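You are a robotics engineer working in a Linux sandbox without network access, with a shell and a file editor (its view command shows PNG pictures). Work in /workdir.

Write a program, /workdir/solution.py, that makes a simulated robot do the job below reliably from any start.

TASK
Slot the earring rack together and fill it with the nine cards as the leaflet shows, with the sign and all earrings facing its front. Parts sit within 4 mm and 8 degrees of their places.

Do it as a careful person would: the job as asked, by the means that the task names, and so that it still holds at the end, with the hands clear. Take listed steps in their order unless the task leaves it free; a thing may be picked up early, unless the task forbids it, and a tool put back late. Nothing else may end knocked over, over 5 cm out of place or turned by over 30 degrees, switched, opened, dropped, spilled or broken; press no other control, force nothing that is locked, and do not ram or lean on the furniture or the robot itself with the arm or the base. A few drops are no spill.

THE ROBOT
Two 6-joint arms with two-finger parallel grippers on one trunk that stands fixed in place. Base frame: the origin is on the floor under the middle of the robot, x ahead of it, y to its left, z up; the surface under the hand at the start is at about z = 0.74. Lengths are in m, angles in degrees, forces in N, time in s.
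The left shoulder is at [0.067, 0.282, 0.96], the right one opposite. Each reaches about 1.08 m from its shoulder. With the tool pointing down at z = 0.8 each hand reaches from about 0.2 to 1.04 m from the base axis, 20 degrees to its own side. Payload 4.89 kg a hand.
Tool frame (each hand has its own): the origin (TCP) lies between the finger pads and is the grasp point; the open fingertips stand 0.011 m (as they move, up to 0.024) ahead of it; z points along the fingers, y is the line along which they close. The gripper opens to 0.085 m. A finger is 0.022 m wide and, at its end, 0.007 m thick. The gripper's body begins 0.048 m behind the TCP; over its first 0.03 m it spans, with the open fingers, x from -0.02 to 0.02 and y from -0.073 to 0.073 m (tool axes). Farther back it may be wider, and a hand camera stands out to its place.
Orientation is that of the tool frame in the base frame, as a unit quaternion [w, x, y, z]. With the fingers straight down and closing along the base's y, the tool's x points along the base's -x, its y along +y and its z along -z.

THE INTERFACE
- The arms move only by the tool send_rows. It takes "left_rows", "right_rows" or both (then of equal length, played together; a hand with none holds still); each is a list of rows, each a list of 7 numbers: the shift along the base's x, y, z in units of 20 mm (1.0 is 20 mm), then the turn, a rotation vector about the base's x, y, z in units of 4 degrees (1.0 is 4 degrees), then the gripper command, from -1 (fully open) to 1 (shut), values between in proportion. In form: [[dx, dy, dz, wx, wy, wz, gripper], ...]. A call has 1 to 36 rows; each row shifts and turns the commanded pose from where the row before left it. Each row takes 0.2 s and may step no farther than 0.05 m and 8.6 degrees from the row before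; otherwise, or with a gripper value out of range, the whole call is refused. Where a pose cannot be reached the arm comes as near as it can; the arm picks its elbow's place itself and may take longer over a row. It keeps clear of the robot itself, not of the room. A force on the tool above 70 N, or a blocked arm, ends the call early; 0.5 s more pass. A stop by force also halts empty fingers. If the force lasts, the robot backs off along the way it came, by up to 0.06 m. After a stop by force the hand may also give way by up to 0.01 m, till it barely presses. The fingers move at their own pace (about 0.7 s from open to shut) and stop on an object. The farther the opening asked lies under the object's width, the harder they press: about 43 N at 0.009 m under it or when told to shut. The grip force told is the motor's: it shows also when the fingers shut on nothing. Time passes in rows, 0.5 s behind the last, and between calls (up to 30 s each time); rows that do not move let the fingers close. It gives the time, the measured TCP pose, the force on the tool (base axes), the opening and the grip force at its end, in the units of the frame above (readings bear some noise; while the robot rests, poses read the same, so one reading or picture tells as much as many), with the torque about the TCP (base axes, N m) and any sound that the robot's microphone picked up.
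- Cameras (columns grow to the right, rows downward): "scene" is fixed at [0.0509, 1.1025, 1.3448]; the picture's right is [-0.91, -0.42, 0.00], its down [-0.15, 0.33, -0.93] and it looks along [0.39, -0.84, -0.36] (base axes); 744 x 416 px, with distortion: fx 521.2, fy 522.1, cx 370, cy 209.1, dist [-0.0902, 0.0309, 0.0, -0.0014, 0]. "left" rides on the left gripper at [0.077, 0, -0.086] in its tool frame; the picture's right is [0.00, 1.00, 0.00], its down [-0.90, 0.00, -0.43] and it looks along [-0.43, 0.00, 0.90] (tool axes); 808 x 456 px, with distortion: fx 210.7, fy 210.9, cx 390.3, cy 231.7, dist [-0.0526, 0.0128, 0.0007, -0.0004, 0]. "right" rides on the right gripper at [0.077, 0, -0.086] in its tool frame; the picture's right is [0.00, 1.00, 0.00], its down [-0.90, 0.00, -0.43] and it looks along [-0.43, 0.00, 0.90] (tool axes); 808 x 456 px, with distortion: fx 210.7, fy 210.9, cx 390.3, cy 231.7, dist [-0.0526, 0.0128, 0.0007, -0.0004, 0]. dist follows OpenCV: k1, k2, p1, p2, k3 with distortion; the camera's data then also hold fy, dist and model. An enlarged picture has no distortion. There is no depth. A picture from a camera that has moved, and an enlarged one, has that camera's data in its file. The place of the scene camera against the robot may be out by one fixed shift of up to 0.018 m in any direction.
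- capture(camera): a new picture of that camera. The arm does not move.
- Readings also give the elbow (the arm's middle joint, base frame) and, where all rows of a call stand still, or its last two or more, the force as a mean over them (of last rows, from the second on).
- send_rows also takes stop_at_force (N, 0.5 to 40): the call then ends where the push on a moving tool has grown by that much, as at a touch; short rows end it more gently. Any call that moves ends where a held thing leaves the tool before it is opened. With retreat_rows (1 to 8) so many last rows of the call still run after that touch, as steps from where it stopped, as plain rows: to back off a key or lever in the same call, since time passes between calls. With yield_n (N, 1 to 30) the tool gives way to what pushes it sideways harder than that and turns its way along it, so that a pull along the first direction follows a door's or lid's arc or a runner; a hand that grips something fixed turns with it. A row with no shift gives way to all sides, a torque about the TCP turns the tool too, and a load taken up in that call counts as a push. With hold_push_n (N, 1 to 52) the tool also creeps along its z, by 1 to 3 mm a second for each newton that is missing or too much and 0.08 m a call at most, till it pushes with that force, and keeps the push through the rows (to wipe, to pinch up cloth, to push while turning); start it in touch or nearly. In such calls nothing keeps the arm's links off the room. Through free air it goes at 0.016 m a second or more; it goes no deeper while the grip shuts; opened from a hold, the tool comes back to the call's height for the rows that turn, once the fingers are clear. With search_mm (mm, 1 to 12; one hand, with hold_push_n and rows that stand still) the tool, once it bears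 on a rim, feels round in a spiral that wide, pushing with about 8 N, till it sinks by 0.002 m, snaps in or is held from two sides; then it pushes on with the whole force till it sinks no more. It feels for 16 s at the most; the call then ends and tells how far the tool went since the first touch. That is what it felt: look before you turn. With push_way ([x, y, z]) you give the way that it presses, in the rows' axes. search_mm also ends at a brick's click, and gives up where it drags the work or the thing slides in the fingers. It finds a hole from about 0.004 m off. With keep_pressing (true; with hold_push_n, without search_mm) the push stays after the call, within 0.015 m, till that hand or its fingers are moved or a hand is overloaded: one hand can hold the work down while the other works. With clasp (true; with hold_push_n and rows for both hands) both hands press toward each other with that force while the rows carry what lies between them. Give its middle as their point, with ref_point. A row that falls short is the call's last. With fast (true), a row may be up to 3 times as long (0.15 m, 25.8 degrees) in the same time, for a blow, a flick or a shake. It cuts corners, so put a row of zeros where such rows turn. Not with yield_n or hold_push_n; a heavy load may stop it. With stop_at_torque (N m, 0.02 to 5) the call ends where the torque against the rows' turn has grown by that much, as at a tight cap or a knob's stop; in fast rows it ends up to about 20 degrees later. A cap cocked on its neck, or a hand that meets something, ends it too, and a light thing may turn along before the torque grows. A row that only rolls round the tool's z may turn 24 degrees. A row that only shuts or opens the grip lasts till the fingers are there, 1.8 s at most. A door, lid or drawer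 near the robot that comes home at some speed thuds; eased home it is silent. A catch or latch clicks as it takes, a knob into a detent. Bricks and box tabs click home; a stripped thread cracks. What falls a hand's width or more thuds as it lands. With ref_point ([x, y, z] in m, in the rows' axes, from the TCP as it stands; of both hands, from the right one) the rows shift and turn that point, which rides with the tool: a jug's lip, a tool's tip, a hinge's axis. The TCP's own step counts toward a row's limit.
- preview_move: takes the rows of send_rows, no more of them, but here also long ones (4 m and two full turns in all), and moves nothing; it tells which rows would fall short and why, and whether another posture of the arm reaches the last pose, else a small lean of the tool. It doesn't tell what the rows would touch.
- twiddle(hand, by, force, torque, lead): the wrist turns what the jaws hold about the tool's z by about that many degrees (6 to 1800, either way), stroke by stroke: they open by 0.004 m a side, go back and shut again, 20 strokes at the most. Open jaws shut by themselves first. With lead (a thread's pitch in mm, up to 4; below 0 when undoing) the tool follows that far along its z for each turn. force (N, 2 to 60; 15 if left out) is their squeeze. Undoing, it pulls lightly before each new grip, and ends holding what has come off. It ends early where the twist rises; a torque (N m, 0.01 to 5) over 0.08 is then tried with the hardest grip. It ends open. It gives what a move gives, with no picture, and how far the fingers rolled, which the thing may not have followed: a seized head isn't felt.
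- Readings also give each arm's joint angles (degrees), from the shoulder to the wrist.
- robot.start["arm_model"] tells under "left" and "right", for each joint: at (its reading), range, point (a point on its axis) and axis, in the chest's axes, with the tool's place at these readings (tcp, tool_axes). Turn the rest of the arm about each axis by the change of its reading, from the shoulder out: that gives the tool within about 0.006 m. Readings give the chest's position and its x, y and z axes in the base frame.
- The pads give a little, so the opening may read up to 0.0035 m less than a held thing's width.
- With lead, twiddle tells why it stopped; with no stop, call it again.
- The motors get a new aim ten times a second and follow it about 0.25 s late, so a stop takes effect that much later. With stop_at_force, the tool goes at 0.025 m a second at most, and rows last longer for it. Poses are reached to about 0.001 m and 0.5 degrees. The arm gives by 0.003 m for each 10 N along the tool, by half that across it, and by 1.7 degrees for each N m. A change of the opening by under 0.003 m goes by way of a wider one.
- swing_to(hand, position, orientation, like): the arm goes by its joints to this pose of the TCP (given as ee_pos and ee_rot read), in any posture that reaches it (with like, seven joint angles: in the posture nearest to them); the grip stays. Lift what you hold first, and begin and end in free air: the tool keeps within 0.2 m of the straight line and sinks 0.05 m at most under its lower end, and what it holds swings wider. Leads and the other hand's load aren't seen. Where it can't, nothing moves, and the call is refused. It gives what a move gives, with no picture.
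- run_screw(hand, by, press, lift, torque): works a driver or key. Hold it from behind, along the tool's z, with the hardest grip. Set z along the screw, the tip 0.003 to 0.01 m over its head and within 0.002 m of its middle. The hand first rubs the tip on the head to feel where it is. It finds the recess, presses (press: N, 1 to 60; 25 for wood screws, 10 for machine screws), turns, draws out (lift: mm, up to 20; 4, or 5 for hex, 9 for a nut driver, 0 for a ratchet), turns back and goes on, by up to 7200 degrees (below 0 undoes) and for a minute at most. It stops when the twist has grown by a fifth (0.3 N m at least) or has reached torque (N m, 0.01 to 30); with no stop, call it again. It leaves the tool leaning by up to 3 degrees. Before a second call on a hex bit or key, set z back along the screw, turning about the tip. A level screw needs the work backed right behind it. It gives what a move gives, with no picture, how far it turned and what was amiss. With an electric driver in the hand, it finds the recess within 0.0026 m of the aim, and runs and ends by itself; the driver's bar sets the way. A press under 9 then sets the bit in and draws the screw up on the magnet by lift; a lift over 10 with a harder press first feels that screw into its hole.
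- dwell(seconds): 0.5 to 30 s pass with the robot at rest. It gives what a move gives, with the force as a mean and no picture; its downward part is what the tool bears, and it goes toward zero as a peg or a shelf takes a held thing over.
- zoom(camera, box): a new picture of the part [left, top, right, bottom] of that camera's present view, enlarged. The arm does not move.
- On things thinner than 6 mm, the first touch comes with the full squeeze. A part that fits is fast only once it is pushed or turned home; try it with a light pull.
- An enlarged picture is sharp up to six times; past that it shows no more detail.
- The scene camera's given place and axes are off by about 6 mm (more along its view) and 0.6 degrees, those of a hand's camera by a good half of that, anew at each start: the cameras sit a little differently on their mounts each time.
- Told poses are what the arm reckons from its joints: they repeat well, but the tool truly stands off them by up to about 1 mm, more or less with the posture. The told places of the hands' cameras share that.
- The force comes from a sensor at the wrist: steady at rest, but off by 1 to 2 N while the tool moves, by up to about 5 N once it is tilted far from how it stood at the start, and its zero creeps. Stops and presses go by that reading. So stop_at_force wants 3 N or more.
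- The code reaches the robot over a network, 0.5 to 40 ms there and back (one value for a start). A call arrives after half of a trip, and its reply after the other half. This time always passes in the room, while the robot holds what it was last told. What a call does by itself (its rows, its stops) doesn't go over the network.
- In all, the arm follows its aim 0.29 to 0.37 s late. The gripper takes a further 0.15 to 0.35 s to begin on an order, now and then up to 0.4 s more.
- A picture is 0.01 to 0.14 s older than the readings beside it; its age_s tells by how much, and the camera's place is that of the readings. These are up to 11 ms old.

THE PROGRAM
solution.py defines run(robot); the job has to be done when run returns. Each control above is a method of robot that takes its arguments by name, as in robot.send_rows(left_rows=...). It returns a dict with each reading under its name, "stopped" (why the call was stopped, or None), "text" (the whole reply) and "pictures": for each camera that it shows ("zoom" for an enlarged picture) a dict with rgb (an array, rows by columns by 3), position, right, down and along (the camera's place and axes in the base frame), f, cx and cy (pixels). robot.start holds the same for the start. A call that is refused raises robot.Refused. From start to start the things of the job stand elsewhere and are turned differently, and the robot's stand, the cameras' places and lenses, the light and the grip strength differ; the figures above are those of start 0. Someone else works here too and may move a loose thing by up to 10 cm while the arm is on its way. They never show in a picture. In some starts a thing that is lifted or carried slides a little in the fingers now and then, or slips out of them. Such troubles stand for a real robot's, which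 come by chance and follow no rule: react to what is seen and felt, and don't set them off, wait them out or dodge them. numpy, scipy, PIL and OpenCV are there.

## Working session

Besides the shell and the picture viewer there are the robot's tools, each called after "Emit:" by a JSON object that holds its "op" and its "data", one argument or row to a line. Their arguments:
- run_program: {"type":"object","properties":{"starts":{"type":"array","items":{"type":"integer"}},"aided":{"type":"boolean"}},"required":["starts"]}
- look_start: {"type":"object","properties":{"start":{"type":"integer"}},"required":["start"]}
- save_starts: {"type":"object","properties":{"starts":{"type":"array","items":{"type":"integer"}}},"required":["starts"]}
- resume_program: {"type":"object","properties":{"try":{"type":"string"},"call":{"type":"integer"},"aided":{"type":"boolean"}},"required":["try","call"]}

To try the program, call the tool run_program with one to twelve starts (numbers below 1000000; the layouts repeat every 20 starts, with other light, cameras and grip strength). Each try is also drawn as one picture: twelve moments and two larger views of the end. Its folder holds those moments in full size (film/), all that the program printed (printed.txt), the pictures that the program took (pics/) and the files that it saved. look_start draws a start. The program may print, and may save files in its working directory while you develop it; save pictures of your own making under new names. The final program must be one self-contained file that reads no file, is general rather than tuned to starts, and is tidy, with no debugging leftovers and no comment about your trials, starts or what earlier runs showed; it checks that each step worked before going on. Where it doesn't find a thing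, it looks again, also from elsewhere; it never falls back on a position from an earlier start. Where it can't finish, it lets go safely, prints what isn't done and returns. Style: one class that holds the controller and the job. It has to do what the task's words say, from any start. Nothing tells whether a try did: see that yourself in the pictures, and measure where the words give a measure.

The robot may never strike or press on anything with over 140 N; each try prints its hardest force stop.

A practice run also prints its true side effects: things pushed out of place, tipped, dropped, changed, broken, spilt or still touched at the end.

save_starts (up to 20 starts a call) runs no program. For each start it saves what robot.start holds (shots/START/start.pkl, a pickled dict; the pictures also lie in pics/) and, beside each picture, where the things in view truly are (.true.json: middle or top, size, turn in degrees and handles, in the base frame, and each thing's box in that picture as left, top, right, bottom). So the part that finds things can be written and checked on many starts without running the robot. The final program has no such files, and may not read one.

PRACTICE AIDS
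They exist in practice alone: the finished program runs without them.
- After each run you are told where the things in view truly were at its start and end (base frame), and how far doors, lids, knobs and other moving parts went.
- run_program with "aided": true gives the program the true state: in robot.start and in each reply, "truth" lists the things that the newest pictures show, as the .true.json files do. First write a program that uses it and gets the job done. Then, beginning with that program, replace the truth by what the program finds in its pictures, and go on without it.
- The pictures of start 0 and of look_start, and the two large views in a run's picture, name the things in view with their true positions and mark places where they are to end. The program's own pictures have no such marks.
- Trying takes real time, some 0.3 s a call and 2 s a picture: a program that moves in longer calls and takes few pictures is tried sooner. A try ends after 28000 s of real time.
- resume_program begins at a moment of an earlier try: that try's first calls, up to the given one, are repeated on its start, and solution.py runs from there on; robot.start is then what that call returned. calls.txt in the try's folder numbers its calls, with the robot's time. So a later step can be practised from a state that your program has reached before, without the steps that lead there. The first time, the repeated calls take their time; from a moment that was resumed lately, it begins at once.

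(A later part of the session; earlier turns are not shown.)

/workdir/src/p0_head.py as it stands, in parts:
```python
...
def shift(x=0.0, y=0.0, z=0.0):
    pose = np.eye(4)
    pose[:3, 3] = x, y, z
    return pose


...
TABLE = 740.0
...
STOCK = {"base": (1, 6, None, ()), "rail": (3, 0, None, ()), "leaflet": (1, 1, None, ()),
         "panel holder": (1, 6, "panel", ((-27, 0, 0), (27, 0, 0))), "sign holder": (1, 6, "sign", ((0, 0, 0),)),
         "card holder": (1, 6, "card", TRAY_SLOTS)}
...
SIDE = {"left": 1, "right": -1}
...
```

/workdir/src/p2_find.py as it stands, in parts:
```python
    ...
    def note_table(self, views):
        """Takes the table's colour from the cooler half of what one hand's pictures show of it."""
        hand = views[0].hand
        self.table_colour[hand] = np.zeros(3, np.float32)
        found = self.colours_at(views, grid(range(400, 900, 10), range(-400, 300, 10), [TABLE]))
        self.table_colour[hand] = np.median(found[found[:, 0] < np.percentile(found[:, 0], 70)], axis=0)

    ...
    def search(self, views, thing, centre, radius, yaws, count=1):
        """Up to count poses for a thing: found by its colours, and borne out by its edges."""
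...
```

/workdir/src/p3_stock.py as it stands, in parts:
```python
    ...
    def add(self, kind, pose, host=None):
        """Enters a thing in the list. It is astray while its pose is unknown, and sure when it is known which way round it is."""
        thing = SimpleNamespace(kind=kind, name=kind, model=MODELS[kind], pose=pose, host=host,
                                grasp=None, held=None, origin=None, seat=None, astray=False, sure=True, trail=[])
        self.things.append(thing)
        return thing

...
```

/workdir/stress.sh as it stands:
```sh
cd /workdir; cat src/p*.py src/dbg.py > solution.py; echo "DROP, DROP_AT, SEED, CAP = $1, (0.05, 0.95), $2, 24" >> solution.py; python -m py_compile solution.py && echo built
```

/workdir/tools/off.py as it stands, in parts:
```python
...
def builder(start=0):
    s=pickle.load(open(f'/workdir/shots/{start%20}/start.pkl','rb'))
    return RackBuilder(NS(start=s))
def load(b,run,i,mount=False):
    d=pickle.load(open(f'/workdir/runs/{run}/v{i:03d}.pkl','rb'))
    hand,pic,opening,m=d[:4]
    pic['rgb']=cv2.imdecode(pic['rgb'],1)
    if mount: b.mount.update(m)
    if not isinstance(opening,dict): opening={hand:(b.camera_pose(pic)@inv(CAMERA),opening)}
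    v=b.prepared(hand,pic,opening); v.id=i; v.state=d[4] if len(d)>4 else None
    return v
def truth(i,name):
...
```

View /workdir/view/a.jpg

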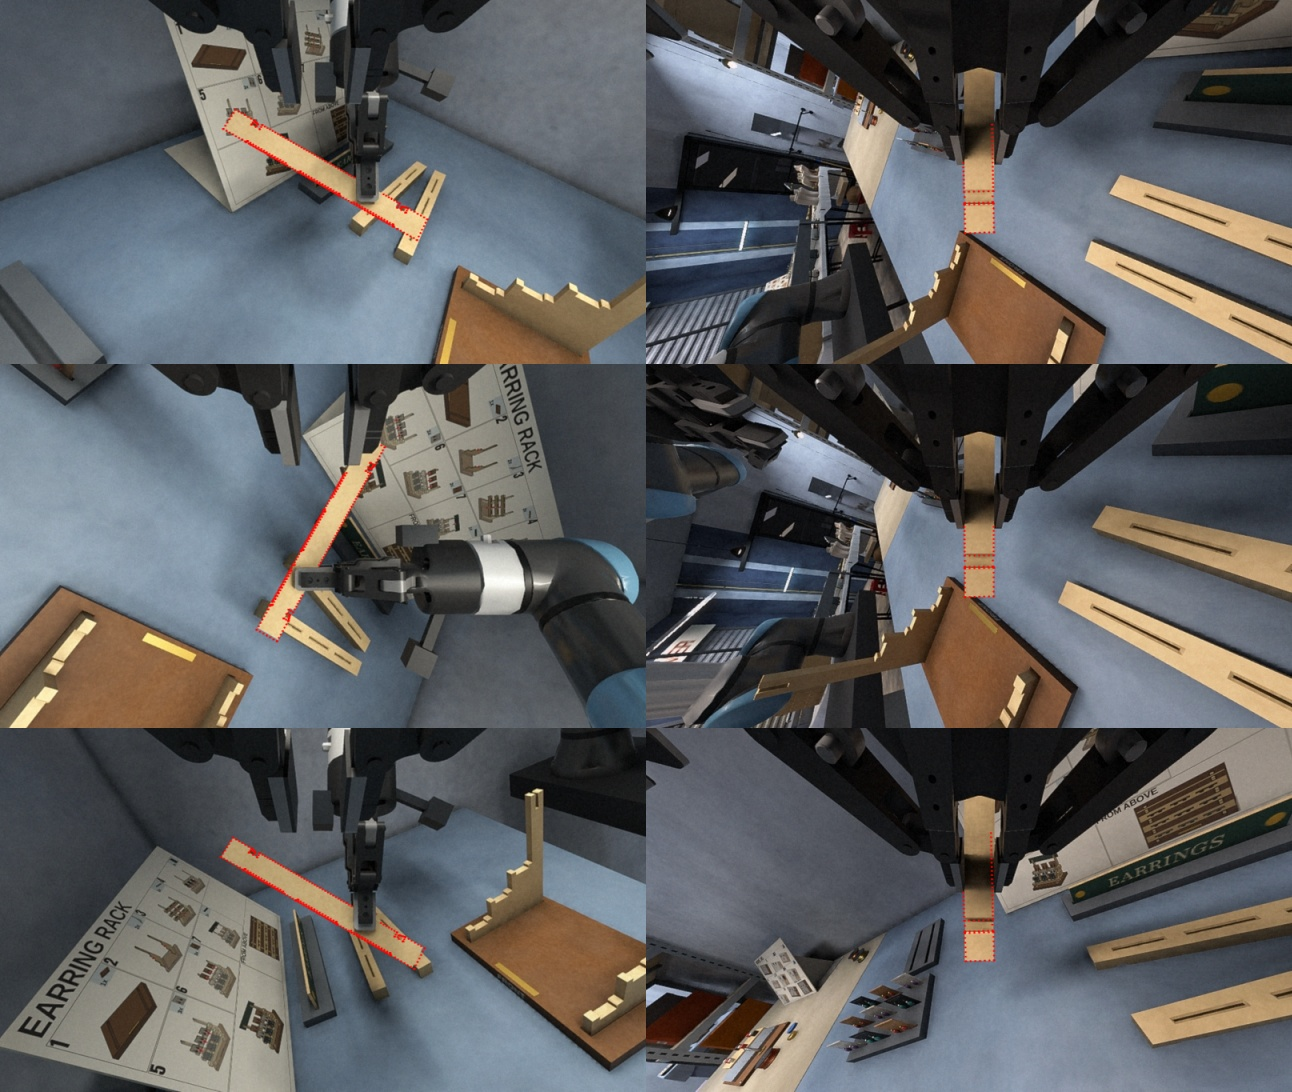

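```bash
cd /workdir && cat > tools/t_surv.py <<'E'
exec(open('/workdir/tools/off.py').read())
for run in sys.argv[1:]:
    n=int(run.split('start')[1]); b=builder(n); b.note=lambda *a:None
    views=[load(b,run,i) for i in range(1,7)]
    for hand in SIDE: b.note_table([v for v in views if v.hand==hand])
    sups=[]; orig=b.support
    def sup(*a):
        s=orig(*a); sups.append(round(s,2)); return s
    b.support=sup; line=run; missing={}
    for kind,(count,height,part,places) in STOCK.items():
        missing[kind]=[b.add(kind,shift(z=TABLE+height)) for _ in range(count)]
        for place in places: b.add(part,shift(z=TABLE+height)@shift(*place),missing[kind][0])
    for kind,name in (('rail','rail'),('sign holder','sign')):
        sups.clear(); things=missing[kind]
        poses=b.search(views,things[0],(700,-30),520,range(0,180,3),len(things))
        T=truth(n,name)
        errs=[min(np.linalg.norm((p-t)[:2,3]) for t in T) for p in poses]
        line+=f' | {kind} {len(poses)} sup {sorted(map(float,sups))[::-1]} err {np.round(errs,1)}'
    print(line,flush=True)
E
(python3 tools/t_surv.py $(ls runs | grep -E "^026_") $(ls runs | grep -E "^027_" | head -6) > /tmp/a.txt 2>&1 &  python3 tools/t_surv.py $(ls runs | grep -E "^027_" | tail -6) $(ls runs | grep -E "^028_") > /tmp/b.txt 2>&1; wait); cat /tmp/a.txt /tmp/b.txt
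```

```text
026_start100 | rail 3 sup [0.94, 0.92, 0.9, 0.47] err [2.9 3.2 1.4] | sign holder 1 sup [0.92, 0.41] err [1.]
026_start101 | rail 3 sup [0.98, 0.96, 0.94, 0.44] err [2.2 2.6 3. ] | sign holder 1 sup [0.96, 0.48] err [3.4]
026_start102 | rail 3 sup [0.96, 0.96, 0.9, 0.19] err [9.2 1.4 6.9] | sign holder 1 sup [0.96, 0.41] err [5.5]
026_start103 | rail 3 sup [0.95, 0.95, 0.87] err [2.  4.7 3.1] | sign holder 1 sup [0.89, 0.39] err [5.3]
026_start112 | rail 3 sup [0.98, 0.95, 0.87, 0.27] err [0.3 2.6 1.7] | sign holder 1 sup [0.98, 0.34] err [2.4]
026_start113 | rail 3 sup [0.96, 0.95, 0.91, 0.45] err [2.2 2.4 2.4] | sign holder 1 sup [0.96, 0.4] err [2.2]
026_start114 | rail 3 sup [0.99, 0.96, 0.9, 0.44] err [4.9 1.5 5.1] | sign holder 1 sup [0.95, 0.43] err [5.1]
026_start115 | rail 3 sup [0.98, 0.96, 0.92, 0.49] err [2.9 2.1 2.5] | sign holder 1 sup [0.98, 0.43] err [1.]
026_start116 | rail 3 sup [0.98, 0.97, 0.96, 0.47] err [3.  3.9 5.2] | sign holder 1 sup [0.98, 0.38] err [3.8]
026_start117 | rail 3 sup [0.94, 0.94, 0.93] err [6.5 5.5 5.9] | sign holder 1 sup [0.97, 0.39] err [10.8]
026_start118 | rail 3 sup [0.95, 0.94, 0.93, 0.34] err [7.3 7.6 1. ] | sign holder 1 sup [0.94, 0.4] err [7.5]
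026_start119 | rail 3 sup [0.97, 0.96, 0.94, 0.61] err [3.3 5.4 4.8] | sign holder 1 sup [0.93, 0.45] err [3.1]
027_start104 | rail 3 sup [0.96, 0.96, 0.93] err [3.  3.9 3.3] | sign holder 1 sup [0.9, 0.39] err [4.4]
027_start105 | rail 3 sup [0.97, 0.92, 0.87, 0.23] err [3.8 2.  1.3] | sign holder 1 sup [0.85, 0.36] err [5.5]
027_start106 | rail 3 sup [0.98, 0.94, 0.93, 0.5] err [1.8 5.6 1.1] | sign holder 1 sup [0.93, 0.39] err [2.5]
027_start107 | rail 3 sup [0.96, 0.96, 0.94, 0.33] err [2.9 2.9 1.8] | sign holder 1 sup [0.94, 0.33] err [2.3]
027_start108 | rail 3 sup [0.98, 0.96, 0.92, 0.38] err [5.4 4.  4.2] | sign holder 1 sup [0.96, 0.41] err [4.3]
027_start109 | rail 3 sup [0.98, 0.96, 0.93, 0.3] err [3.6 3.9 2.4] | sign holder 1 sup [0.96, 0.42] err [2.2]
027_start110 | rail 3 sup [0.98, 0.93, 0.92, 0.38] err [2.8 2.  1.6] | sign holder 1 sup [0.9, 0.3] err [1.9]
027_start111 | rail 3 sup [0.95, 0.93, 0.9] err [3.4 1.4 1.3] | sign holder 1 sup [0.95, 0.42] err [1.5]
027_start121 | rail 3 sup [0.98, 0.95, 0.9, 0.5] err [4.8 5.8 5.7] | sign holder 1 sup [0.96, 0.41] err [6.2]
027_start122 | rail 3 sup [0.98, 0.93, 0.9, 0.19] err [2.3 3.1 3.1] | sign holder 1 sup [0.97, 0.34] err [1.9]
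027_start135 | rail 3 sup [0.96, 0.96, 0.91, 0.53] err [4.1 4.4 2.6] | sign holder 1 sup [0.95, 0.48] err [2.6]
027_start138 | rail 3 sup [0.94, 0.93, 0.93] err [1.8 2.4 2.3] | sign holder 1 sup [0.92, 0.47] err [2.3]
028_start106 | rail 3 sup [0.97, 0.89, 0.87, 0.51] err [1.9 1.9 5.7] | sign holder 1 sup [0.89, 0.37] err [8.9]
028_start121 | rail 3 sup [0.98, 0.95, 0.91, 0.49] err [5.2 6.9 5.6] | sign holder 1 sup [0.98, 0.45] err [5.8]
028_start200 | rail 3 sup [0.94, 0.92, 0.91] err [7.8 0.6 5.4] | sign holder 1 sup [0.88, 0.47] err [8.3]
028_start204 | rail 3 sup [0.93, 0.92, 0.85, 0.37] err [4.4 4.  3.4] | sign holder 1 sup [0.89, 0.4] err [4.7]
028_start205 | rail 3 sup [0.97, 0.94, 0.94, 0.26] err [1.6 1.7 1.7] | sign holder 1 sup [0.93, 0.27] err [0.6]
028_start206 | rail 3 sup [0.96, 0.96, 0.93, 0.48] err [10.7 11.8  9.1] | sign holder 1 sup [0.94, 0.39] err [5.6]
028_start208 | rail 3 sup [0.98, 0.98, 0.93, 0.4] err [7.6 8.4 9.6] | sign holder 1 sup [0.97, 0.39] err [8.7]
028_start209 | rail 3 sup [0.95, 0.94, 0.93, 0.27] err [0.9 5.  3.9] | sign holder 1 sup [0.93, 0.39] err [4.4]
028_start210 | rail 3 sup [0.99, 0.93, 0.89, 0.42] err [3.9 3.4 1.3] | sign holder 1 sup [0.89, 0.33] err [3.5]
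028_start215 | rail 3 sup [0.96, 0.96, 0.91, 0.44] err [6.8 4.4 4.6] | sign holder 1 sup [0.96, 0.44] err [2.7]
028_start217 | rail 3 sup [0.93, 0.92, 0.89, 0.47] err [7.5 7.  6.7] | sign holder 1 sup [0.92, 0.4] err [6.1]
028_start218 | rail 3 sup [0.94, 0.92, 0.9, 0.65] err [6.9 1.9 4.3] | sign holder 1 sup [0.95, 0.37] err [8.4]
```

```bash
cd /workdir && sed -e "s/(('rail','rail'),('sign holder','sign'))/(('base','base'),('panel holder','panel'),('card holder','card'),('leaflet','base'))/" -e "s/range(0,180,3)/range(0,360 if kind in ('panel holder','leaflet') else 180,3)/" -e "s/ err {np.round(errs,1)}//" -e "s/errs=.*/pass/" tools/t_surv.py > /tmp/t3.py && (timeout 560 python3 /tmp/t3.py $(ls runs | grep -E "^026_") $(ls runs | grep -E "^027_" | head -6) > /tmp/a.txt 2>&1 &  timeout 560 python3 /tmp/t3.py $(ls runs | grep -E "^027_" | tail -6) $(ls runs | grep -E "^028_") > /tmp/b.txt 2>&1; wait); cat /tmp/a.txt /tmp/b.txt | cut -c1-200
```

```text
026_start100 | base 1 sup [0.83] | panel holder 1 sup [0.86, 0.25] | card holder 1 sup [0.82, 0.36] | leaflet 1 sup [0.9, 0.03]
026_start101 | base 1 sup [0.86] | panel holder 1 sup [0.89, 0.26] | card holder 1 sup [0.83, 0.17] | leaflet 1 sup [0.9, 0.29]
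026_start102 | base 1 sup [0.89] | panel holder 1 sup [0.88, 0.31] | card holder 1 sup [0.91, 0.35] | leaflet 1 sup [0.94, 0.44]
026_start103 | base 1 sup [0.9] | panel holder 1 sup [0.91, 0.21] | card holder 1 sup [0.9, 0.31] | leaflet 1 sup [0.96, 0.02]
026_start112 | base 1 sup [0.94] | panel holder 1 sup [0.9, 0.31] | card holder 1 sup [0.88, 0.36] | leaflet 1 sup [0.9, 0.54]
026_start113 | base 1 sup [0.89] | panel holder 1 sup [0.9, 0.1] | card holder 1 sup [0.83, 0.33] | leaflet 1 sup [0.95, 0.05]
026_start114 | base 1 sup [0.96] | panel holder 1 sup [0.93, 0.32] | card holder 1 sup [0.85, 0.37] | leaflet 1 sup [0.96, 0.27]
026_start115 | base 1 sup [0.89] | panel holder 1 sup [0.93, 0.29] | card holder 1 sup [0.87, 0.37] | leaflet 1 sup [0.95, 0.07]
026_start116 | base 1 sup [0.98] | panel holder 1 sup [0.93, 0.29] | card holder 1 sup [0.91, 0.42] | leaflet 1 sup [0.96, 0.38]
026_start117 | base 1 sup [0.96] | panel holder 1 sup [0.9, 0.27] | card holder 1 sup [0.87, 0.15] | leaflet 1 sup [0.9, 0.43]
026_start118 | base 1 sup [0.96] | panel holder 1 sup [0.91, 0.27] | card holder 1 sup [0.84, 0.34] | leaflet 1 sup [0.94, 0.45]
026_start119 | base 1 sup [0.9] | panel holder 1 sup [0.91, 0.25] | card holder 1 sup [0.85, 0.4] | leaflet 1 sup [0.96, 0.31]
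027_start104 | base 1 sup [0.95] | panel holder 1 sup [0.91, 0.32] | card holder 1 sup [0.9, 0.31] | leaflet 1 sup [0.95, 0.66]
027_start105 | base 1 sup [0.81] | panel holder 1 sup [0.88, 0.19] | card holder 1 sup [0.85, 0.36] | leaflet 1 sup [0.89, 0.28]
027_start106 | base 1 sup [0.95] | panel holder 1 sup [0.87, 0.29] | card holder 1 sup [0.9, 0.36] | leaflet 1 sup [0.95, 0.32]
027_start107 | base 1 sup [0.93] | panel holder 1 sup [0.95, 0.34] | card holder 1 sup [0.89, 0.36] | leaflet 1 sup [0.9, 0.56]
027_start108 | base 1 sup [0.91] | panel holder 1 sup [0.91, 0.19] | card holder 1 sup [0.88, 0.13] | leaflet 1 sup [0.9, 0.49]
027_start109 | base 1 sup [0.92] | panel holder 1 sup [0.91, 0.26] | card holder 1 sup [0.86, 0.38] | leaflet 1 sup [0.97, 0.34]
027_start110 | base 1 sup [0.85] | panel holder 1 sup [0.91, 0.1] | card holder 1 sup [0.89, 0.29] | leaflet 1 sup [0.97, 0.43]
027_start111 | base 1 sup [0.96] | panel holder 1 sup [0.88, 0.17] | card holder 1 sup [0.89, 0.13] | leaflet 1 sup [0.93, 0.06]
027_start121 | base 1 sup [0.87] | panel holder 1 sup [0.92, 0.24] | card holder 1 sup [0.81, 0.11] | leaflet 1 sup [0.9, 0.49]
027_start122 | base 1 sup [0.91] | panel holder 1 sup [0.91, 0.31] | card holder 1 sup [0.89, 0.37] | leaflet 1 sup [0.92, 0.49]
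027_start135 | base 1 sup [0.88] | panel holder 1 sup [0.93, 0.28] | card holder 1 sup [0.86, 0.36] | leaflet 1 sup [0.96, 0.03]
027_start138 | base 1 sup [0.97] | panel holder 1 sup [0.89, 0.24] | card holder 1 sup [0.82, 0.48] | leaflet 1 sup [0.93, 0.39]
028_start106 | base 1 sup [0.95] | panel holder 1 sup [0.88, 0.27] | card holder 1 sup [0.9, 0.39] | leaflet 1 sup [0.97, 0.33]
028_start121 | base 1 sup [0.88] | panel holder 1 sup [0.92, 0.23] | card holder 1 sup [0.84, 0.15] | leaflet 1 sup [0.87, 0.43]
028_start200 | base 1 sup [0.83] | panel holder 1 sup [0.76, 0.27] | card holder 1 sup [0.73, 0.12] | leaflet 1 sup [0.91, 0.03]
028_start204 | base 1 sup [0.95] | panel holder 1 sup [0.9, 0.33] | card holder 1 sup [0.94, 0.32] | leaflet 1 sup [0.99, 0.62]
028_start205 | base 1 sup [0.82] | panel holder 1 sup [0.88, 0.21] | card holder 1 sup [0.88, 0.42] | leaflet 1 sup [0.88, 0.38]
028_start206 | base 1 sup [0.95] | panel holder 1 sup [0.91, 0.13] | card holder 1 sup [0.9, 0.37] | leaflet 1 sup [0.91, 0.36]
028_start208 | base 1 sup [0.94] | panel holder 1 sup [0.91, 0.18] | card holder 1 sup [0.89, 0.19] | leaflet 1 sup [0.89, 0.17]
028_start209 | base 1 sup [0.88] | panel holder 1 sup [0.87, 0.29] | card holder 1 sup [0.83, 0.16] | leaflet 1 sup [0.96, 0.3]
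028_start210 | base 1 sup [0.85] | panel holder 1 sup [0.9, 0.1] | card holder 1 sup [0.87, 0.27] | leaflet 1 sup [0.92, 0.48]
028_start215 | base 1 sup [0.88] | panel holder 1 sup [0.9, 0.26] | card holder 1 sup [0.81, 0.35] | leaflet 1 sup [0.96, 0.04]
028_start217 | base 1 sup [0.96] | panel holder 1 sup [0.91, 0.24] | card holder 1 sup [0.87, 0.33] | leaflet 1 sup [0.89, 0.05]
028_start218 | base 1 sup [0.95] | panel holder 1 sup [0.9, 0.3] | card holder 1 sup [0.86, 0.36] | leaflet 1 sup [0.86, 0.37]
```

```bash
cd /workdir && sh stress.sh "{'panel':0.15,'rail':0.25,'card':0.0,'sign':0.9}" 7 && tail -25 solution.py | head -8 && python3 -c "import ast;ast.parse(open('/workdir/solution.py').read())" && df -h /workdir | tail -1
```

```text
built
                        return send(**o)
                robot, self.robot = self.robot, R()
                self.play(hand, poses[:k + 3]); self.robot = robot
                self.load[hand] = part; self.play(hand, [self.aim[hand]] * 4)
                poses = poses[k + 3:]
        super().follow(hand, poses, **options)


/dev/vda        252G   12G   70G  15% /
```

Emit:
{"op": "run_program", "data": {
  "starts": [341,343,344,347,349,350,352,355,356,358],
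  "aided": true
}}

```text
start 341: the program ran to its end; ended at 938 s after 362 calls; force stops 0; side effects: none; picture: runs/034_start341/film.png
truly, at the start (base frame, m): rack base middle [0.606, -0.118, 0.749], turned 179.0 degrees; stepped side panel middle [0.951, 0.159, 0.846], turned -125.0 degrees; stepped side panel middle [0.919, 0.115, 0.846], turned -125.0 degrees; slotted rail middle [0.55, -0.426, 0.751], turned -77.0 degrees; black earring card middle [0.644, 0.143, 0.779], turned -108.0 degrees; black earring card middle [0.659, 0.062, 0.779], turned -108.0 degrees; black earring card middle [0.742, 0.186, 0.779], turned -108.0 degrees; slotted rail middle [0.649, -0.39, 0.751], turned -90.0 degrees; white earring card middle [0.667, 0.211, 0.779], turned -108.0 degrees; white earring card middle [0.682, 0.131, 0.779], turned -108.0 degrees; white earring card middle [0.697, 0.05, 0.779], turned -108.0 degrees; slotted rail middle [0.727, -0.44, 0.751], turned -90.0 degrees; brown earring card middle [0.621, 0.075, 0.779], turned -108.0 degrees; brown earring card middle [0.705, 0.199, 0.779], turned -108.0 degrees; brown earring card middle [0.72, 0.118, 0.779], turned -108.0 degrees; green sign middle [0.803, -0.347, 0.769], turned -90.0 degrees
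truly, at the end (base frame, m): rack base middle [0.606, -0.118, 0.749], turned 179.0 degrees; stepped side panel middle [0.521, -0.117, 0.846], turned 179.0 degrees; stepped side panel middle [0.691, -0.119, 0.846], turned 179.0 degrees; slotted rail middle [0.607, -0.07, 0.782], turned 179.0 degrees; black earring card middle [0.543, -0.065, 0.815], turned 179.0 degrees; black earring card middle [0.671, -0.067, 0.815], turned 179.0 degrees; black earring card middle [0.607, -0.066, 0.815], turned 179.0 degrees; slotted rail middle [0.606, -0.15, 0.842], turned 179.0 degrees; white earring card middle [0.671, -0.107, 0.845], turned 179.0 degrees; white earring card middle [0.543, -0.105, 0.845], turned 179.0 degrees; white earring card middle [0.607, -0.107, 0.845], turned 179.0 degrees; slotted rail middle [0.606, -0.11, 0.812], turned 179.0 degrees; brown earring card middle [0.606, -0.146, 0.875], turned 179.0 degrees; brown earring card middle [0.542, -0.146, 0.875], turned 179.0 degrees; brown earring card middle [0.67, -0.148, 0.875], turned 179.0 degrees; green sign middle [0.606, -0.178, 0.941], turned 179.0 degrees
The rack is put together and holds all nine cards.
t 938.1 pics 115 real 1741

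start 343: the program ran to its end; ended at 983 s after 350 calls; force stops 0; side effects: none; picture: runs/034_start343/film.png
truly, at the start (base frame, m): rack base middle [0.649, -0.04, 0.749], turned 102.0 degrees; stepped side panel middle [0.745, 0.233, 0.846], turned -87.0 degrees; stepped side panel middle [0.748, 0.179, 0.846], turned -87.0 degrees; slotted rail middle [0.345, -0.136, 0.751], turned -64.0 degrees; black earring card middle [0.397, 0.128, 0.779], turned -72.0 degrees; black earring card middle [0.457, 0.072, 0.779], turned -72.0 degrees; black earring card middle [0.45, 0.221, 0.779], turned -72.0 degrees; slotted rail middle [0.516, -0.36, 0.751], turned -95.0 degrees; white earring card middle [0.374, 0.196, 0.779], turned -72.0 degrees; white earring card middle [0.435, 0.14, 0.779], turned -72.0 degrees; white earring card middle [0.495, 0.085, 0.779], turned -72.0 degrees; slotted rail middle [0.605, -0.3, 0.751], turned -101.0 degrees; brown earring card middle [0.419, 0.059, 0.779], turned -72.0 degrees; brown earring card middle [0.412, 0.209, 0.779], turned -72.0 degrees; brown earring card middle [0.473, 0.153, 0.779], turned -72.0 degrees; green sign middle [0.699, -0.375, 0.769], turned -79.0 degrees
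truly, at the end (base frame, m): rack base middle [0.648, -0.04, 0.749], turned 102.0 degrees; stepped side panel middle [0.631, 0.043, 0.846], turned 102.0 degrees; stepped side panel middle [0.666, -0.123, 0.846], turned 102.0 degrees; slotted rail middle [0.695, -0.03, 0.782], turned -78.0 degrees; black earring card middle [0.699, -0.03, 0.815], turned 102.0 degrees; black earring card middle [0.686, 0.033, 0.815], turned 102.0 degrees; black earring card middle [0.712, -0.092, 0.815], turned 102.0 degrees; slotted rail middle [0.617, -0.047, 0.842], turned -78.0 degrees; white earring card middle [0.673, -0.1, 0.845], turned 102.0 degrees; white earring card middle [0.647, 0.024, 0.845], turned 102.0 degrees; white earring card middle [0.66, -0.038, 0.845], turned 102.0 degrees; slotted rail middle [0.656, -0.039, 0.812], turned -78.0 degrees; brown earring card middle [0.607, 0.017, 0.875], turned 102.0 degrees; brown earring card middle [0.634, -0.109, 0.875], turned 102.0 degrees; brown earring card middle [0.621, -0.046, 0.875], turned 102.0 degrees; green sign middle [0.59, -0.053, 0.941], turned 102.0 degrees
The rack is put together and holds all nine cards.
t 983.3 pics 109 real 1711

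start 344: the program ran to its end; ended at 1143 s after 413 calls; force stops 0; side effects: none; picture: runs/034_start344/film.png
truly, at the start (base frame, m): rack base middle [0.618, -0.118, 0.749], turned 12.0 degrees; stepped side panel middle [0.831, 0.116, 0.846], turned -97.0 degrees; stepped side panel middle [0.824, 0.063, 0.846], turned -97.0 degrees; slotted rail middle [0.47, -0.489, 0.751], turned -51.0 degrees; black earring card middle [0.463, 0.164, 0.779], turned -119.0 degrees; black earring card middle [0.463, 0.081, 0.779], turned -119.0 degrees; black earring card middle [0.568, 0.188, 0.779], turned -119.0 degrees; slotted rail middle [0.398, -0.229, 0.751], turned -120.0 degrees; white earring card middle [0.498, 0.226, 0.779], turned -119.0 degrees; white earring card middle [0.498, 0.144, 0.779], turned -119.0 degrees; white earring card middle [0.498, 0.062, 0.779], turned -119.0 degrees; slotted rail middle [0.585, -0.386, 0.751], turned -90.0 degrees; brown earring card middle [0.428, 0.101, 0.779], turned -119.0 degrees; brown earring card middle [0.533, 0.207, 0.779], turned -119.0 degrees; brown earring card middle [0.533, 0.125, 0.779], turned -119.0 degrees; green sign middle [0.7, -0.387, 0.769], turned -80.0 degrees
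truly, at the end (base frame, m): rack base middle [0.618, -0.118, 0.749], turned 12.0 degrees; stepped side panel middle [0.701, -0.1, 0.846], turned 12.0 degrees; stepped side panel middle [0.536, -0.137, 0.846], turned 12.0 degrees; slotted rail middle [0.629, -0.165, 0.782], turned 13.0 degrees; black earring card middle [0.63, -0.169, 0.815], turned 13.0 degrees; black earring card middle [0.692, -0.155, 0.815], turned 13.0 degrees; black earring card middle [0.568, -0.183, 0.815], turned 13.0 degrees; slotted rail middle [0.621, -0.126, 0.812], turned -167.0 degrees; white earring card middle [0.559, -0.144, 0.845], turned 13.0 degrees; white earring card middle [0.684, -0.115, 0.845], turned 13.0 degrees; white earring card middle [0.622, -0.129, 0.845], turned 13.0 degrees; slotted rail middle [0.612, -0.087, 0.842], turned -167.0 degrees; brown earring card middle [0.613, -0.091, 0.875], turned 13.0 degrees; brown earring card middle [0.55, -0.104, 0.875], turned 12.0 degrees; brown earring card middle [0.676, -0.077, 0.875], turned 13.0 degrees; green sign middle [0.606, -0.059, 0.941], turned 13.0 degrees
The rack is put together and holds all nine cards.
t 1143.2 pics 132 real 2101

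start 347: the program ran to its end; ended at 1014 s after 407 calls; force stops 0; side effects: none; picture: runs/034_start347/film.png
truly, at the start (base frame, m): rack base middle [0.731, -0.059, 0.749], turned 10.0 degrees; stepped side panel middle [0.969, 0.136, 0.846], turned -53.0 degrees; stepped side panel middle [1.002, 0.093, 0.846], turned -53.0 degrees; slotted rail middle [0.649, -0.462, 0.751], turned 84.0 degrees; black earring card middle [0.596, 0.227, 0.779], turned -117.0 degrees; black earring card middle [0.599, 0.144, 0.779], turned -117.0 degrees; black earring card middle [0.7, 0.254, 0.779], turned -117.0 degrees; slotted rail middle [0.787, -0.314, 0.751], turned -86.0 degrees; white earring card middle [0.629, 0.291, 0.779], turned -117.0 degrees; white earring card middle [0.632, 0.208, 0.779], turned -117.0 degrees; white earring card middle [0.635, 0.126, 0.779], turned -117.0 degrees; slotted rail middle [0.509, -0.265, 0.751], turned 83.0 degrees; brown earring card middle [0.563, 0.163, 0.779], turned -117.0 degrees; brown earring card middle [0.665, 0.272, 0.779], turned -117.0 degrees; brown earring card middle [0.667, 0.19, 0.779], turned -117.0 degrees; green sign middle [0.86, -0.409, 0.769], turned -88.0 degrees
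truly, at the end (base frame, m): rack base middle [0.731, -0.059, 0.749], turned 10.0 degrees; stepped side panel middle [0.815, -0.044, 0.846], turned 10.0 degrees; stepped side panel middle [0.647, -0.073, 0.846], turned 10.0 degrees; slotted rail middle [0.733, -0.066, 0.812], turned 10.0 degrees; black earring card middle [0.677, -0.121, 0.815], turned 10.0 degrees; black earring card middle [0.741, -0.11, 0.815], turned 10.0 degrees; black earring card middle [0.803, -0.099, 0.815], turned 10.0 degrees; slotted rail middle [0.726, -0.027, 0.842], turned -170.0 degrees; white earring card middle [0.797, -0.059, 0.845], turned 10.0 degrees; white earring card middle [0.671, -0.081, 0.845], turned 10.0 degrees; white earring card middle [0.734, -0.07, 0.845], turned 10.0 degrees; slotted rail middle [0.739, -0.106, 0.782], turned 10.0 degrees; brown earring card middle [0.726, -0.03, 0.875], turned 10.0 degrees; brown earring card middle [0.664, -0.042, 0.875], turned 10.0 degrees; brown earring card middle [0.79, -0.02, 0.875], turned 10.0 degrees; green sign middle [0.721, 0.001, 0.941], turned 10.0 degrees
The rack is put together and holds all nine cards.
t 1014.3 pics 142 real 1992

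start 349: the program ran to its end; ended at 1732 s after 538 calls; force stops 0; side effects: none; picture: runs/034_start349/film.png
truly, at the start (base frame, m): rack base middle [0.484, -0.057, 0.749], turned 98.0 degrees; stepped side panel middle [0.872, 0.286, 0.846], turned -83.0 degrees; stepped side panel middle [0.878, 0.232, 0.846], turned -83.0 degrees; slotted rail middle [0.467, -0.312, 0.751], turned -109.0 degrees; black earring card middle [0.661, 0.288, 0.779], turned -82.0 degrees; black earring card middle [0.71, 0.222, 0.779], turned -82.0 degrees; black earring card middle [0.731, 0.37, 0.779], turned -82.0 degrees; slotted rail middle [0.662, -0.227, 0.751], turned -82.0 degrees; white earring card middle [0.651, 0.36, 0.779], turned -82.0 degrees; white earring card middle [0.701, 0.294, 0.779], turned -82.0 degrees; white earring card middle [0.75, 0.228, 0.779], turned -82.0 degrees; slotted rail middle [0.719, -0.221, 0.751], turned -92.0 degrees; brown earring card middle [0.671, 0.217, 0.779], turned -82.0 degrees; brown earring card middle [0.691, 0.365, 0.779], turned -82.0 degrees; brown earring card middle [0.74, 0.299, 0.779], turned -82.0 degrees; green sign middle [0.819, -0.238, 0.769], turned -91.0 degrees
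truly, at the end (base frame, m): rack base middle [0.484, -0.057, 0.749], turned 98.0 degrees; stepped side panel middle [0.472, 0.027, 0.846], turned 98.0 degrees; stepped side panel middle [0.496, -0.141, 0.846], turned 98.0 degrees; slotted rail middle [0.492, -0.056, 0.812], turned -82.0 degrees; black earring card middle [0.536, -0.05, 0.815], turned 98.0 degrees; black earring card middle [0.526, 0.013, 0.815], turned 98.0 degrees; black earring card middle [0.544, -0.113, 0.815], turned 98.0 degrees; slotted rail middle [0.532, -0.05, 0.782], turned -82.0 degrees; white earring card middle [0.505, -0.119, 0.845], turned 98.0 degrees; white earring card middle [0.495, -0.056, 0.845], turned 98.0 degrees; white earring card middle [0.486, 0.007, 0.845], turned 98.0 degrees; slotted rail middle [0.453, -0.062, 0.842], turned -82.0 degrees; brown earring card middle [0.447, 0.001, 0.875], turned 98.0 degrees; brown earring card middle [0.466, -0.125, 0.875], turned 98.0 degrees; brown earring card middle [0.457, -0.061, 0.875], turned 98.0 degrees; green sign middle [0.425, -0.065, 0.941], turned 98.0 degrees
The rack is put together and holds all nine cards.
t 1731.6 pics 172 real 2866

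start 350: the program ran to its end; ended at 997 s after 357 calls; force stops 0; side effects: none; picture: runs/034_start350/film.png
truly, at the start (base frame, m): rack base middle [0.412, -0.017, 0.749], turned -79.0 degrees; stepped side panel middle [0.718, 0.344, 0.846], turned -122.0 degrees; stepped side panel middle [0.69, 0.298, 0.846], turned -122.0 degrees; slotted rail middle [0.453, -0.342, 0.751], turned -78.0 degrees; black earring card middle [0.462, 0.331, 0.779], turned -104.0 degrees; black earring card middle [0.484, 0.252, 0.779], turned -104.0 degrees; black earring card middle [0.557, 0.382, 0.779], turned -104.0 degrees; slotted rail middle [0.59, -0.31, 0.751], turned -84.0 degrees; white earring card middle [0.479, 0.401, 0.779], turned -104.0 degrees; white earring card middle [0.501, 0.322, 0.779], turned -104.0 degrees; white earring card middle [0.523, 0.243, 0.779], turned -104.0 degrees; slotted rail middle [0.723, 0.047, 0.751], turned 76.0 degrees; brown earring card middle [0.445, 0.261, 0.779], turned -104.0 degrees; brown earring card middle [0.518, 0.392, 0.779], turned -104.0 degrees; brown earring card middle [0.54, 0.312, 0.779], turned -104.0 degrees; green sign middle [0.681, -0.285, 0.769], turned -77.0 degrees
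truly, at the end (base frame, m): rack base middle [0.412, -0.016, 0.749], turned -79.0 degrees; stepped side panel middle [0.397, 0.067, 0.846], turned -79.0 degrees; stepped side panel middle [0.429, -0.1, 0.846], turned -79.0 degrees; slotted rail middle [0.365, -0.025, 0.782], turned 101.0 degrees; black earring card middle [0.362, -0.026, 0.815], turned -79.0 degrees; black earring card middle [0.349, 0.038, 0.815], turned -79.0 degrees; black earring card middle [0.373, -0.088, 0.815], turned -79.0 degrees; slotted rail middle [0.405, -0.018, 0.812], turned 101.0 degrees; white earring card middle [0.413, -0.082, 0.845], turned -79.0 degrees; white earring card middle [0.389, 0.044, 0.845], turned -79.0 degrees; white earring card middle [0.401, -0.019, 0.845], turned -79.0 degrees; slotted rail middle [0.444, -0.01, 0.842], turned 101.0 degrees; brown earring card middle [0.44, -0.011, 0.875], turned -79.0 degrees; brown earring card middle [0.453, -0.073, 0.875], turned -79.0 degrees; brown earring card middle [0.428, 0.052, 0.875], turned -79.0 degrees; green sign middle [0.472, -0.005, 0.941], turned -79.0 degrees
The rack is put together and holds all nine cards.
t 997.5 pics 117 real 1742

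start 352: the program ran to its end; ended at 1060 s after 387 calls; force stops 0; side effects: none; picture: runs/034_start352/film.png
truly, at the start (base frame, m): rack base middle [0.723, -0.046, 0.749], turned 14.0 degrees; stepped side panel middle [0.843, 0.212, 0.846], turned -113.0 degrees; stepped side panel middle [0.822, 0.162, 0.846], turned -113.0 degrees; slotted rail middle [0.473, -0.398, 0.751], turned -45.0 degrees; black earring card middle [0.566, 0.219, 0.779], turned -91.0 degrees; black earring card middle [0.604, 0.146, 0.779], turned -91.0 degrees; black earring card middle [0.647, 0.289, 0.779], turned -91.0 degrees; slotted rail middle [0.652, -0.337, 0.751], turned -90.0 degrees; white earring card middle [0.567, 0.291, 0.779], turned -91.0 degrees; white earring card middle [0.606, 0.218, 0.779], turned -91.0 degrees; white earring card middle [0.644, 0.145, 0.779], turned -91.0 degrees; slotted rail middle [0.493, -0.142, 0.751], turned -71.0 degrees; brown earring card middle [0.564, 0.147, 0.779], turned -91.0 degrees; brown earring card middle [0.607, 0.29, 0.779], turned -91.0 degrees; brown earring card middle [0.646, 0.217, 0.779], turned -91.0 degrees; green sign middle [0.808, -0.402, 0.769], turned -104.0 degrees
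truly, at the end (base frame, m): rack base middle [0.723, -0.047, 0.749], turned 14.0 degrees; stepped side panel middle [0.64, -0.068, 0.846], turned 14.0 degrees; stepped side panel middle [0.805, -0.026, 0.846], turned 14.0 degrees; slotted rail middle [0.715, -0.016, 0.842], turned -166.0 degrees; black earring card middle [0.673, -0.112, 0.815], turned 14.0 degrees; black earring card middle [0.735, -0.097, 0.815], turned 14.0 degrees; black earring card middle [0.797, -0.082, 0.815], turned 14.0 degrees; slotted rail middle [0.725, -0.055, 0.812], turned -166.0 degrees; white earring card middle [0.663, -0.073, 0.845], turned 14.0 degrees; white earring card middle [0.788, -0.043, 0.845], turned 14.0 degrees; white earring card middle [0.726, -0.058, 0.845], turned 14.0 degrees; slotted rail middle [0.734, -0.094, 0.782], turned -166.0 degrees; brown earring card middle [0.716, -0.02, 0.875], turned 14.0 degrees; brown earring card middle [0.654, -0.035, 0.875], turned 14.0 degrees; brown earring card middle [0.778, -0.004, 0.875], turned 14.0 degrees; green sign middle [0.708, 0.011, 0.941], turned 14.0 degrees
The rack is put together and holds all nine cards.
t 1060.2 pics 122 real 1830

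start 355: the program ran to its end; ended at 1506 s after 503 calls; force stops 0; side effects: rack rail0 was dropped, not set down; rack rail1 was dropped, not set down; rack cheek1 was dropped, not set down; picture: runs/034_start355/film.png
truly, at the start (base frame, m): rack base middle [0.661, -0.029, 0.749], turned -167.0 degrees; stepped side panel middle [0.917, 0.171, 0.846], turned -124.0 degrees; stepped side panel middle [0.887, 0.126, 0.846], turned -124.0 degrees; slotted rail middle [0.551, -0.31, 0.751], turned -121.0 degrees; black earring card middle [0.537, 0.223, 0.779], turned -79.0 degrees; black earring card middle [0.59, 0.16, 0.779], turned -79.0 degrees; black earring card middle [0.602, 0.309, 0.779], turned -79.0 degrees; slotted rail middle [0.669, -0.364, 0.751], turned -90.0 degrees; white earring card middle [0.524, 0.294, 0.779], turned -79.0 degrees; white earring card middle [0.576, 0.231, 0.779], turned -79.0 degrees; white earring card middle [0.629, 0.167, 0.779], turned -79.0 degrees; slotted rail middle [0.717, -0.274, 0.751], turned -89.0 degrees; brown earring card middle [0.551, 0.153, 0.779], turned -79.0 degrees; brown earring card middle [0.563, 0.301, 0.779], turned -79.0 degrees; brown earring card middle [0.616, 0.238, 0.779], turned -79.0 degrees; green sign middle [0.793, -0.297, 0.769], turned -91.0 degrees
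truly, at the end (base frame, m): rack base middle [0.552, -0.132, 0.749], turned -150.0 degrees; stepped side panel middle [0.626, -0.089, 0.846], turned -150.0 degrees; stepped side panel middle [0.478, -0.174, 0.846], turned -150.0 degrees; slotted rail middle [0.568, -0.159, 0.842], turned -150.0 degrees; black earring card middle [0.526, -0.087, 0.815], turned -150.0 degrees; black earring card middle [0.581, -0.055, 0.815], turned -150.0 degrees; black earring card middle [0.471, -0.119, 0.815], turned -150.0 degrees; slotted rail middle [0.528, -0.09, 0.782], turned -150.0 degrees; white earring card middle [0.491, -0.153, 0.845], turned -150.0 degrees; white earring card middle [0.601, -0.089, 0.845], turned -150.0 degrees; white earring card middle [0.547, -0.122, 0.845], turned -150.0 degrees; slotted rail middle [0.548, -0.125, 0.812], turned -150.0 degrees; brown earring card middle [0.567, -0.156, 0.875], turned -150.0 degrees; brown earring card middle [0.511, -0.188, 0.875], turned -150.0 degrees; brown earring card middle [0.622, -0.124, 0.875], turned -150.0 degrees; green sign middle [0.582, -0.184, 0.941], turned -150.0 degrees
The rack is put together and holds all nine cards.
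t 1505.8 pics 157 real 2515

start 356: the program ran to its end; ended at 1018 s after 376 calls; force stops 0; side effects: none; picture: runs/034_start356/film.png
truly, at the start (base frame, m): rack base middle [0.58, 0.023, 0.749], turned 18.0 degrees; stepped side panel middle [0.794, 0.279, 0.846], turned -66.0 degrees; stepped side panel middle [0.816, 0.229, 0.846], turned -66.0 degrees; slotted rail middle [0.481, -0.269, 0.751], turned 65.0 degrees; black earring card middle [0.538, 0.341, 0.779], turned -118.0 degrees; black earring card middle [0.539, 0.258, 0.779], turned -118.0 degrees; black earring card middle [0.643, 0.366, 0.779], turned -118.0 degrees; slotted rail middle [0.654, -0.244, 0.751], turned -78.0 degrees; white earring card middle [0.572, 0.404, 0.779], turned -118.0 degrees; white earring card middle [0.573, 0.322, 0.779], turned -118.0 degrees; white earring card middle [0.574, 0.239, 0.779], turned -118.0 degrees; slotted rail middle [0.719, -0.254, 0.751], turned -90.0 degrees; brown earring card middle [0.504, 0.278, 0.779], turned -118.0 degrees; brown earring card middle [0.607, 0.385, 0.779], turned -118.0 degrees; brown earring card middle [0.608, 0.303, 0.779], turned -118.0 degrees; green sign middle [0.78, -0.304, 0.769], turned -91.0 degrees
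truly, at the end (base frame, m): rack base middle [0.58, 0.023, 0.749], turned 18.0 degrees; stepped side panel middle [0.661, 0.049, 0.846], turned 18.0 degrees; stepped side panel middle [0.5, -0.005, 0.846], turned 18.0 degrees; slotted rail middle [0.596, -0.023, 0.782], turned 19.0 degrees; black earring card middle [0.597, -0.027, 0.815], turned 19.0 degrees; black earring card middle [0.658, -0.006, 0.815], turned 19.0 degrees; black earring card middle [0.537, -0.047, 0.815], turned 19.0 degrees; slotted rail middle [0.571, 0.052, 0.842], turned -162.0 degrees; white earring card middle [0.524, -0.009, 0.845], turned 19.0 degrees; white earring card middle [0.646, 0.032, 0.845], turned 19.0 degrees; white earring card middle [0.585, 0.011, 0.845], turned 19.0 degrees; slotted rail middle [0.583, 0.015, 0.812], turned -161.0 degrees; brown earring card middle [0.572, 0.049, 0.875], turned 18.0 degrees; brown earring card middle [0.633, 0.07, 0.875], turned 18.0 degrees; brown earring card middle [0.512, 0.029, 0.875], turned 18.0 degrees; green sign middle [0.562, 0.079, 0.941], turned 18.0 degrees
The rack is put together and holds all nine cards.
t 1017.6 pics 115 real 1841

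start 358: the program ran to its end; ended at 1166 s after 409 calls; force stops 0; side effects: none; picture: runs/034_start358/film.png
truly, at the start (base frame, m): rack base middle [0.587, 0.012, 0.749], turned 38.0 degrees; stepped side panel middle [0.696, 0.369, 0.846], turned -58.0 degrees; stepped side panel middle [0.725, 0.323, 0.846], turned -58.0 degrees; slotted rail middle [0.479, -0.378, 0.751], turned 44.0 degrees; black earring card middle [0.418, 0.289, 0.779], turned -70.0 degrees; black earring card middle [0.48, 0.235, 0.779], turned -70.0 degrees; black earring card middle [0.469, 0.384, 0.779], turned -70.0 degrees; slotted rail middle [0.403, -0.207, 0.751], turned -166.0 degrees; white earring card middle [0.394, 0.357, 0.779], turned -70.0 degrees; white earring card middle [0.456, 0.303, 0.779], turned -70.0 degrees; white earring card middle [0.518, 0.249, 0.779], turned -70.0 degrees; slotted rail middle [0.6, -0.29, 0.751], turned -88.0 degrees; brown earring card middle [0.443, 0.222, 0.779], turned -70.0 degrees; brown earring card middle [0.431, 0.371, 0.779], turned -70.0 degrees; brown earring card middle [0.493, 0.317, 0.779], turned -70.0 degrees; green sign middle [0.708, -0.311, 0.769], turned -90.0 degrees
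truly, at the end (base frame, m): rack base middle [0.587, 0.011, 0.749], turned 38.0 degrees; stepped side panel middle [0.654, 0.064, 0.846], turned 38.0 degrees; stepped side panel middle [0.52, -0.041, 0.846], turned 38.0 degrees; slotted rail middle [0.617, -0.026, 0.782], turned 38.0 degrees; black earring card middle [0.619, -0.029, 0.815], turned 38.0 degrees; black earring card middle [0.669, 0.011, 0.815], turned 38.0 degrees; black earring card middle [0.569, -0.069, 0.815], turned 38.0 degrees; slotted rail middle [0.567, 0.037, 0.842], turned -142.0 degrees; white earring card middle [0.543, -0.036, 0.845], turned 38.0 degrees; white earring card middle [0.644, 0.042, 0.845], turned 38.0 degrees; white earring card middle [0.594, 0.003, 0.845], turned 38.0 degrees; slotted rail middle [0.592, 0.005, 0.812], turned -142.0 degrees; brown earring card middle [0.57, 0.033, 0.875], turned 38.0 degrees; brown earring card middle [0.62, 0.073, 0.875], turned 38.0 degrees; brown earring card middle [0.52, -0.005, 0.875], turned 38.0 degrees; green sign middle [0.55, 0.059, 0.941], turned 38.0 degrees
The rack is put together and holds all nine cards.
t 1165.6 pics 135 real 2011
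```

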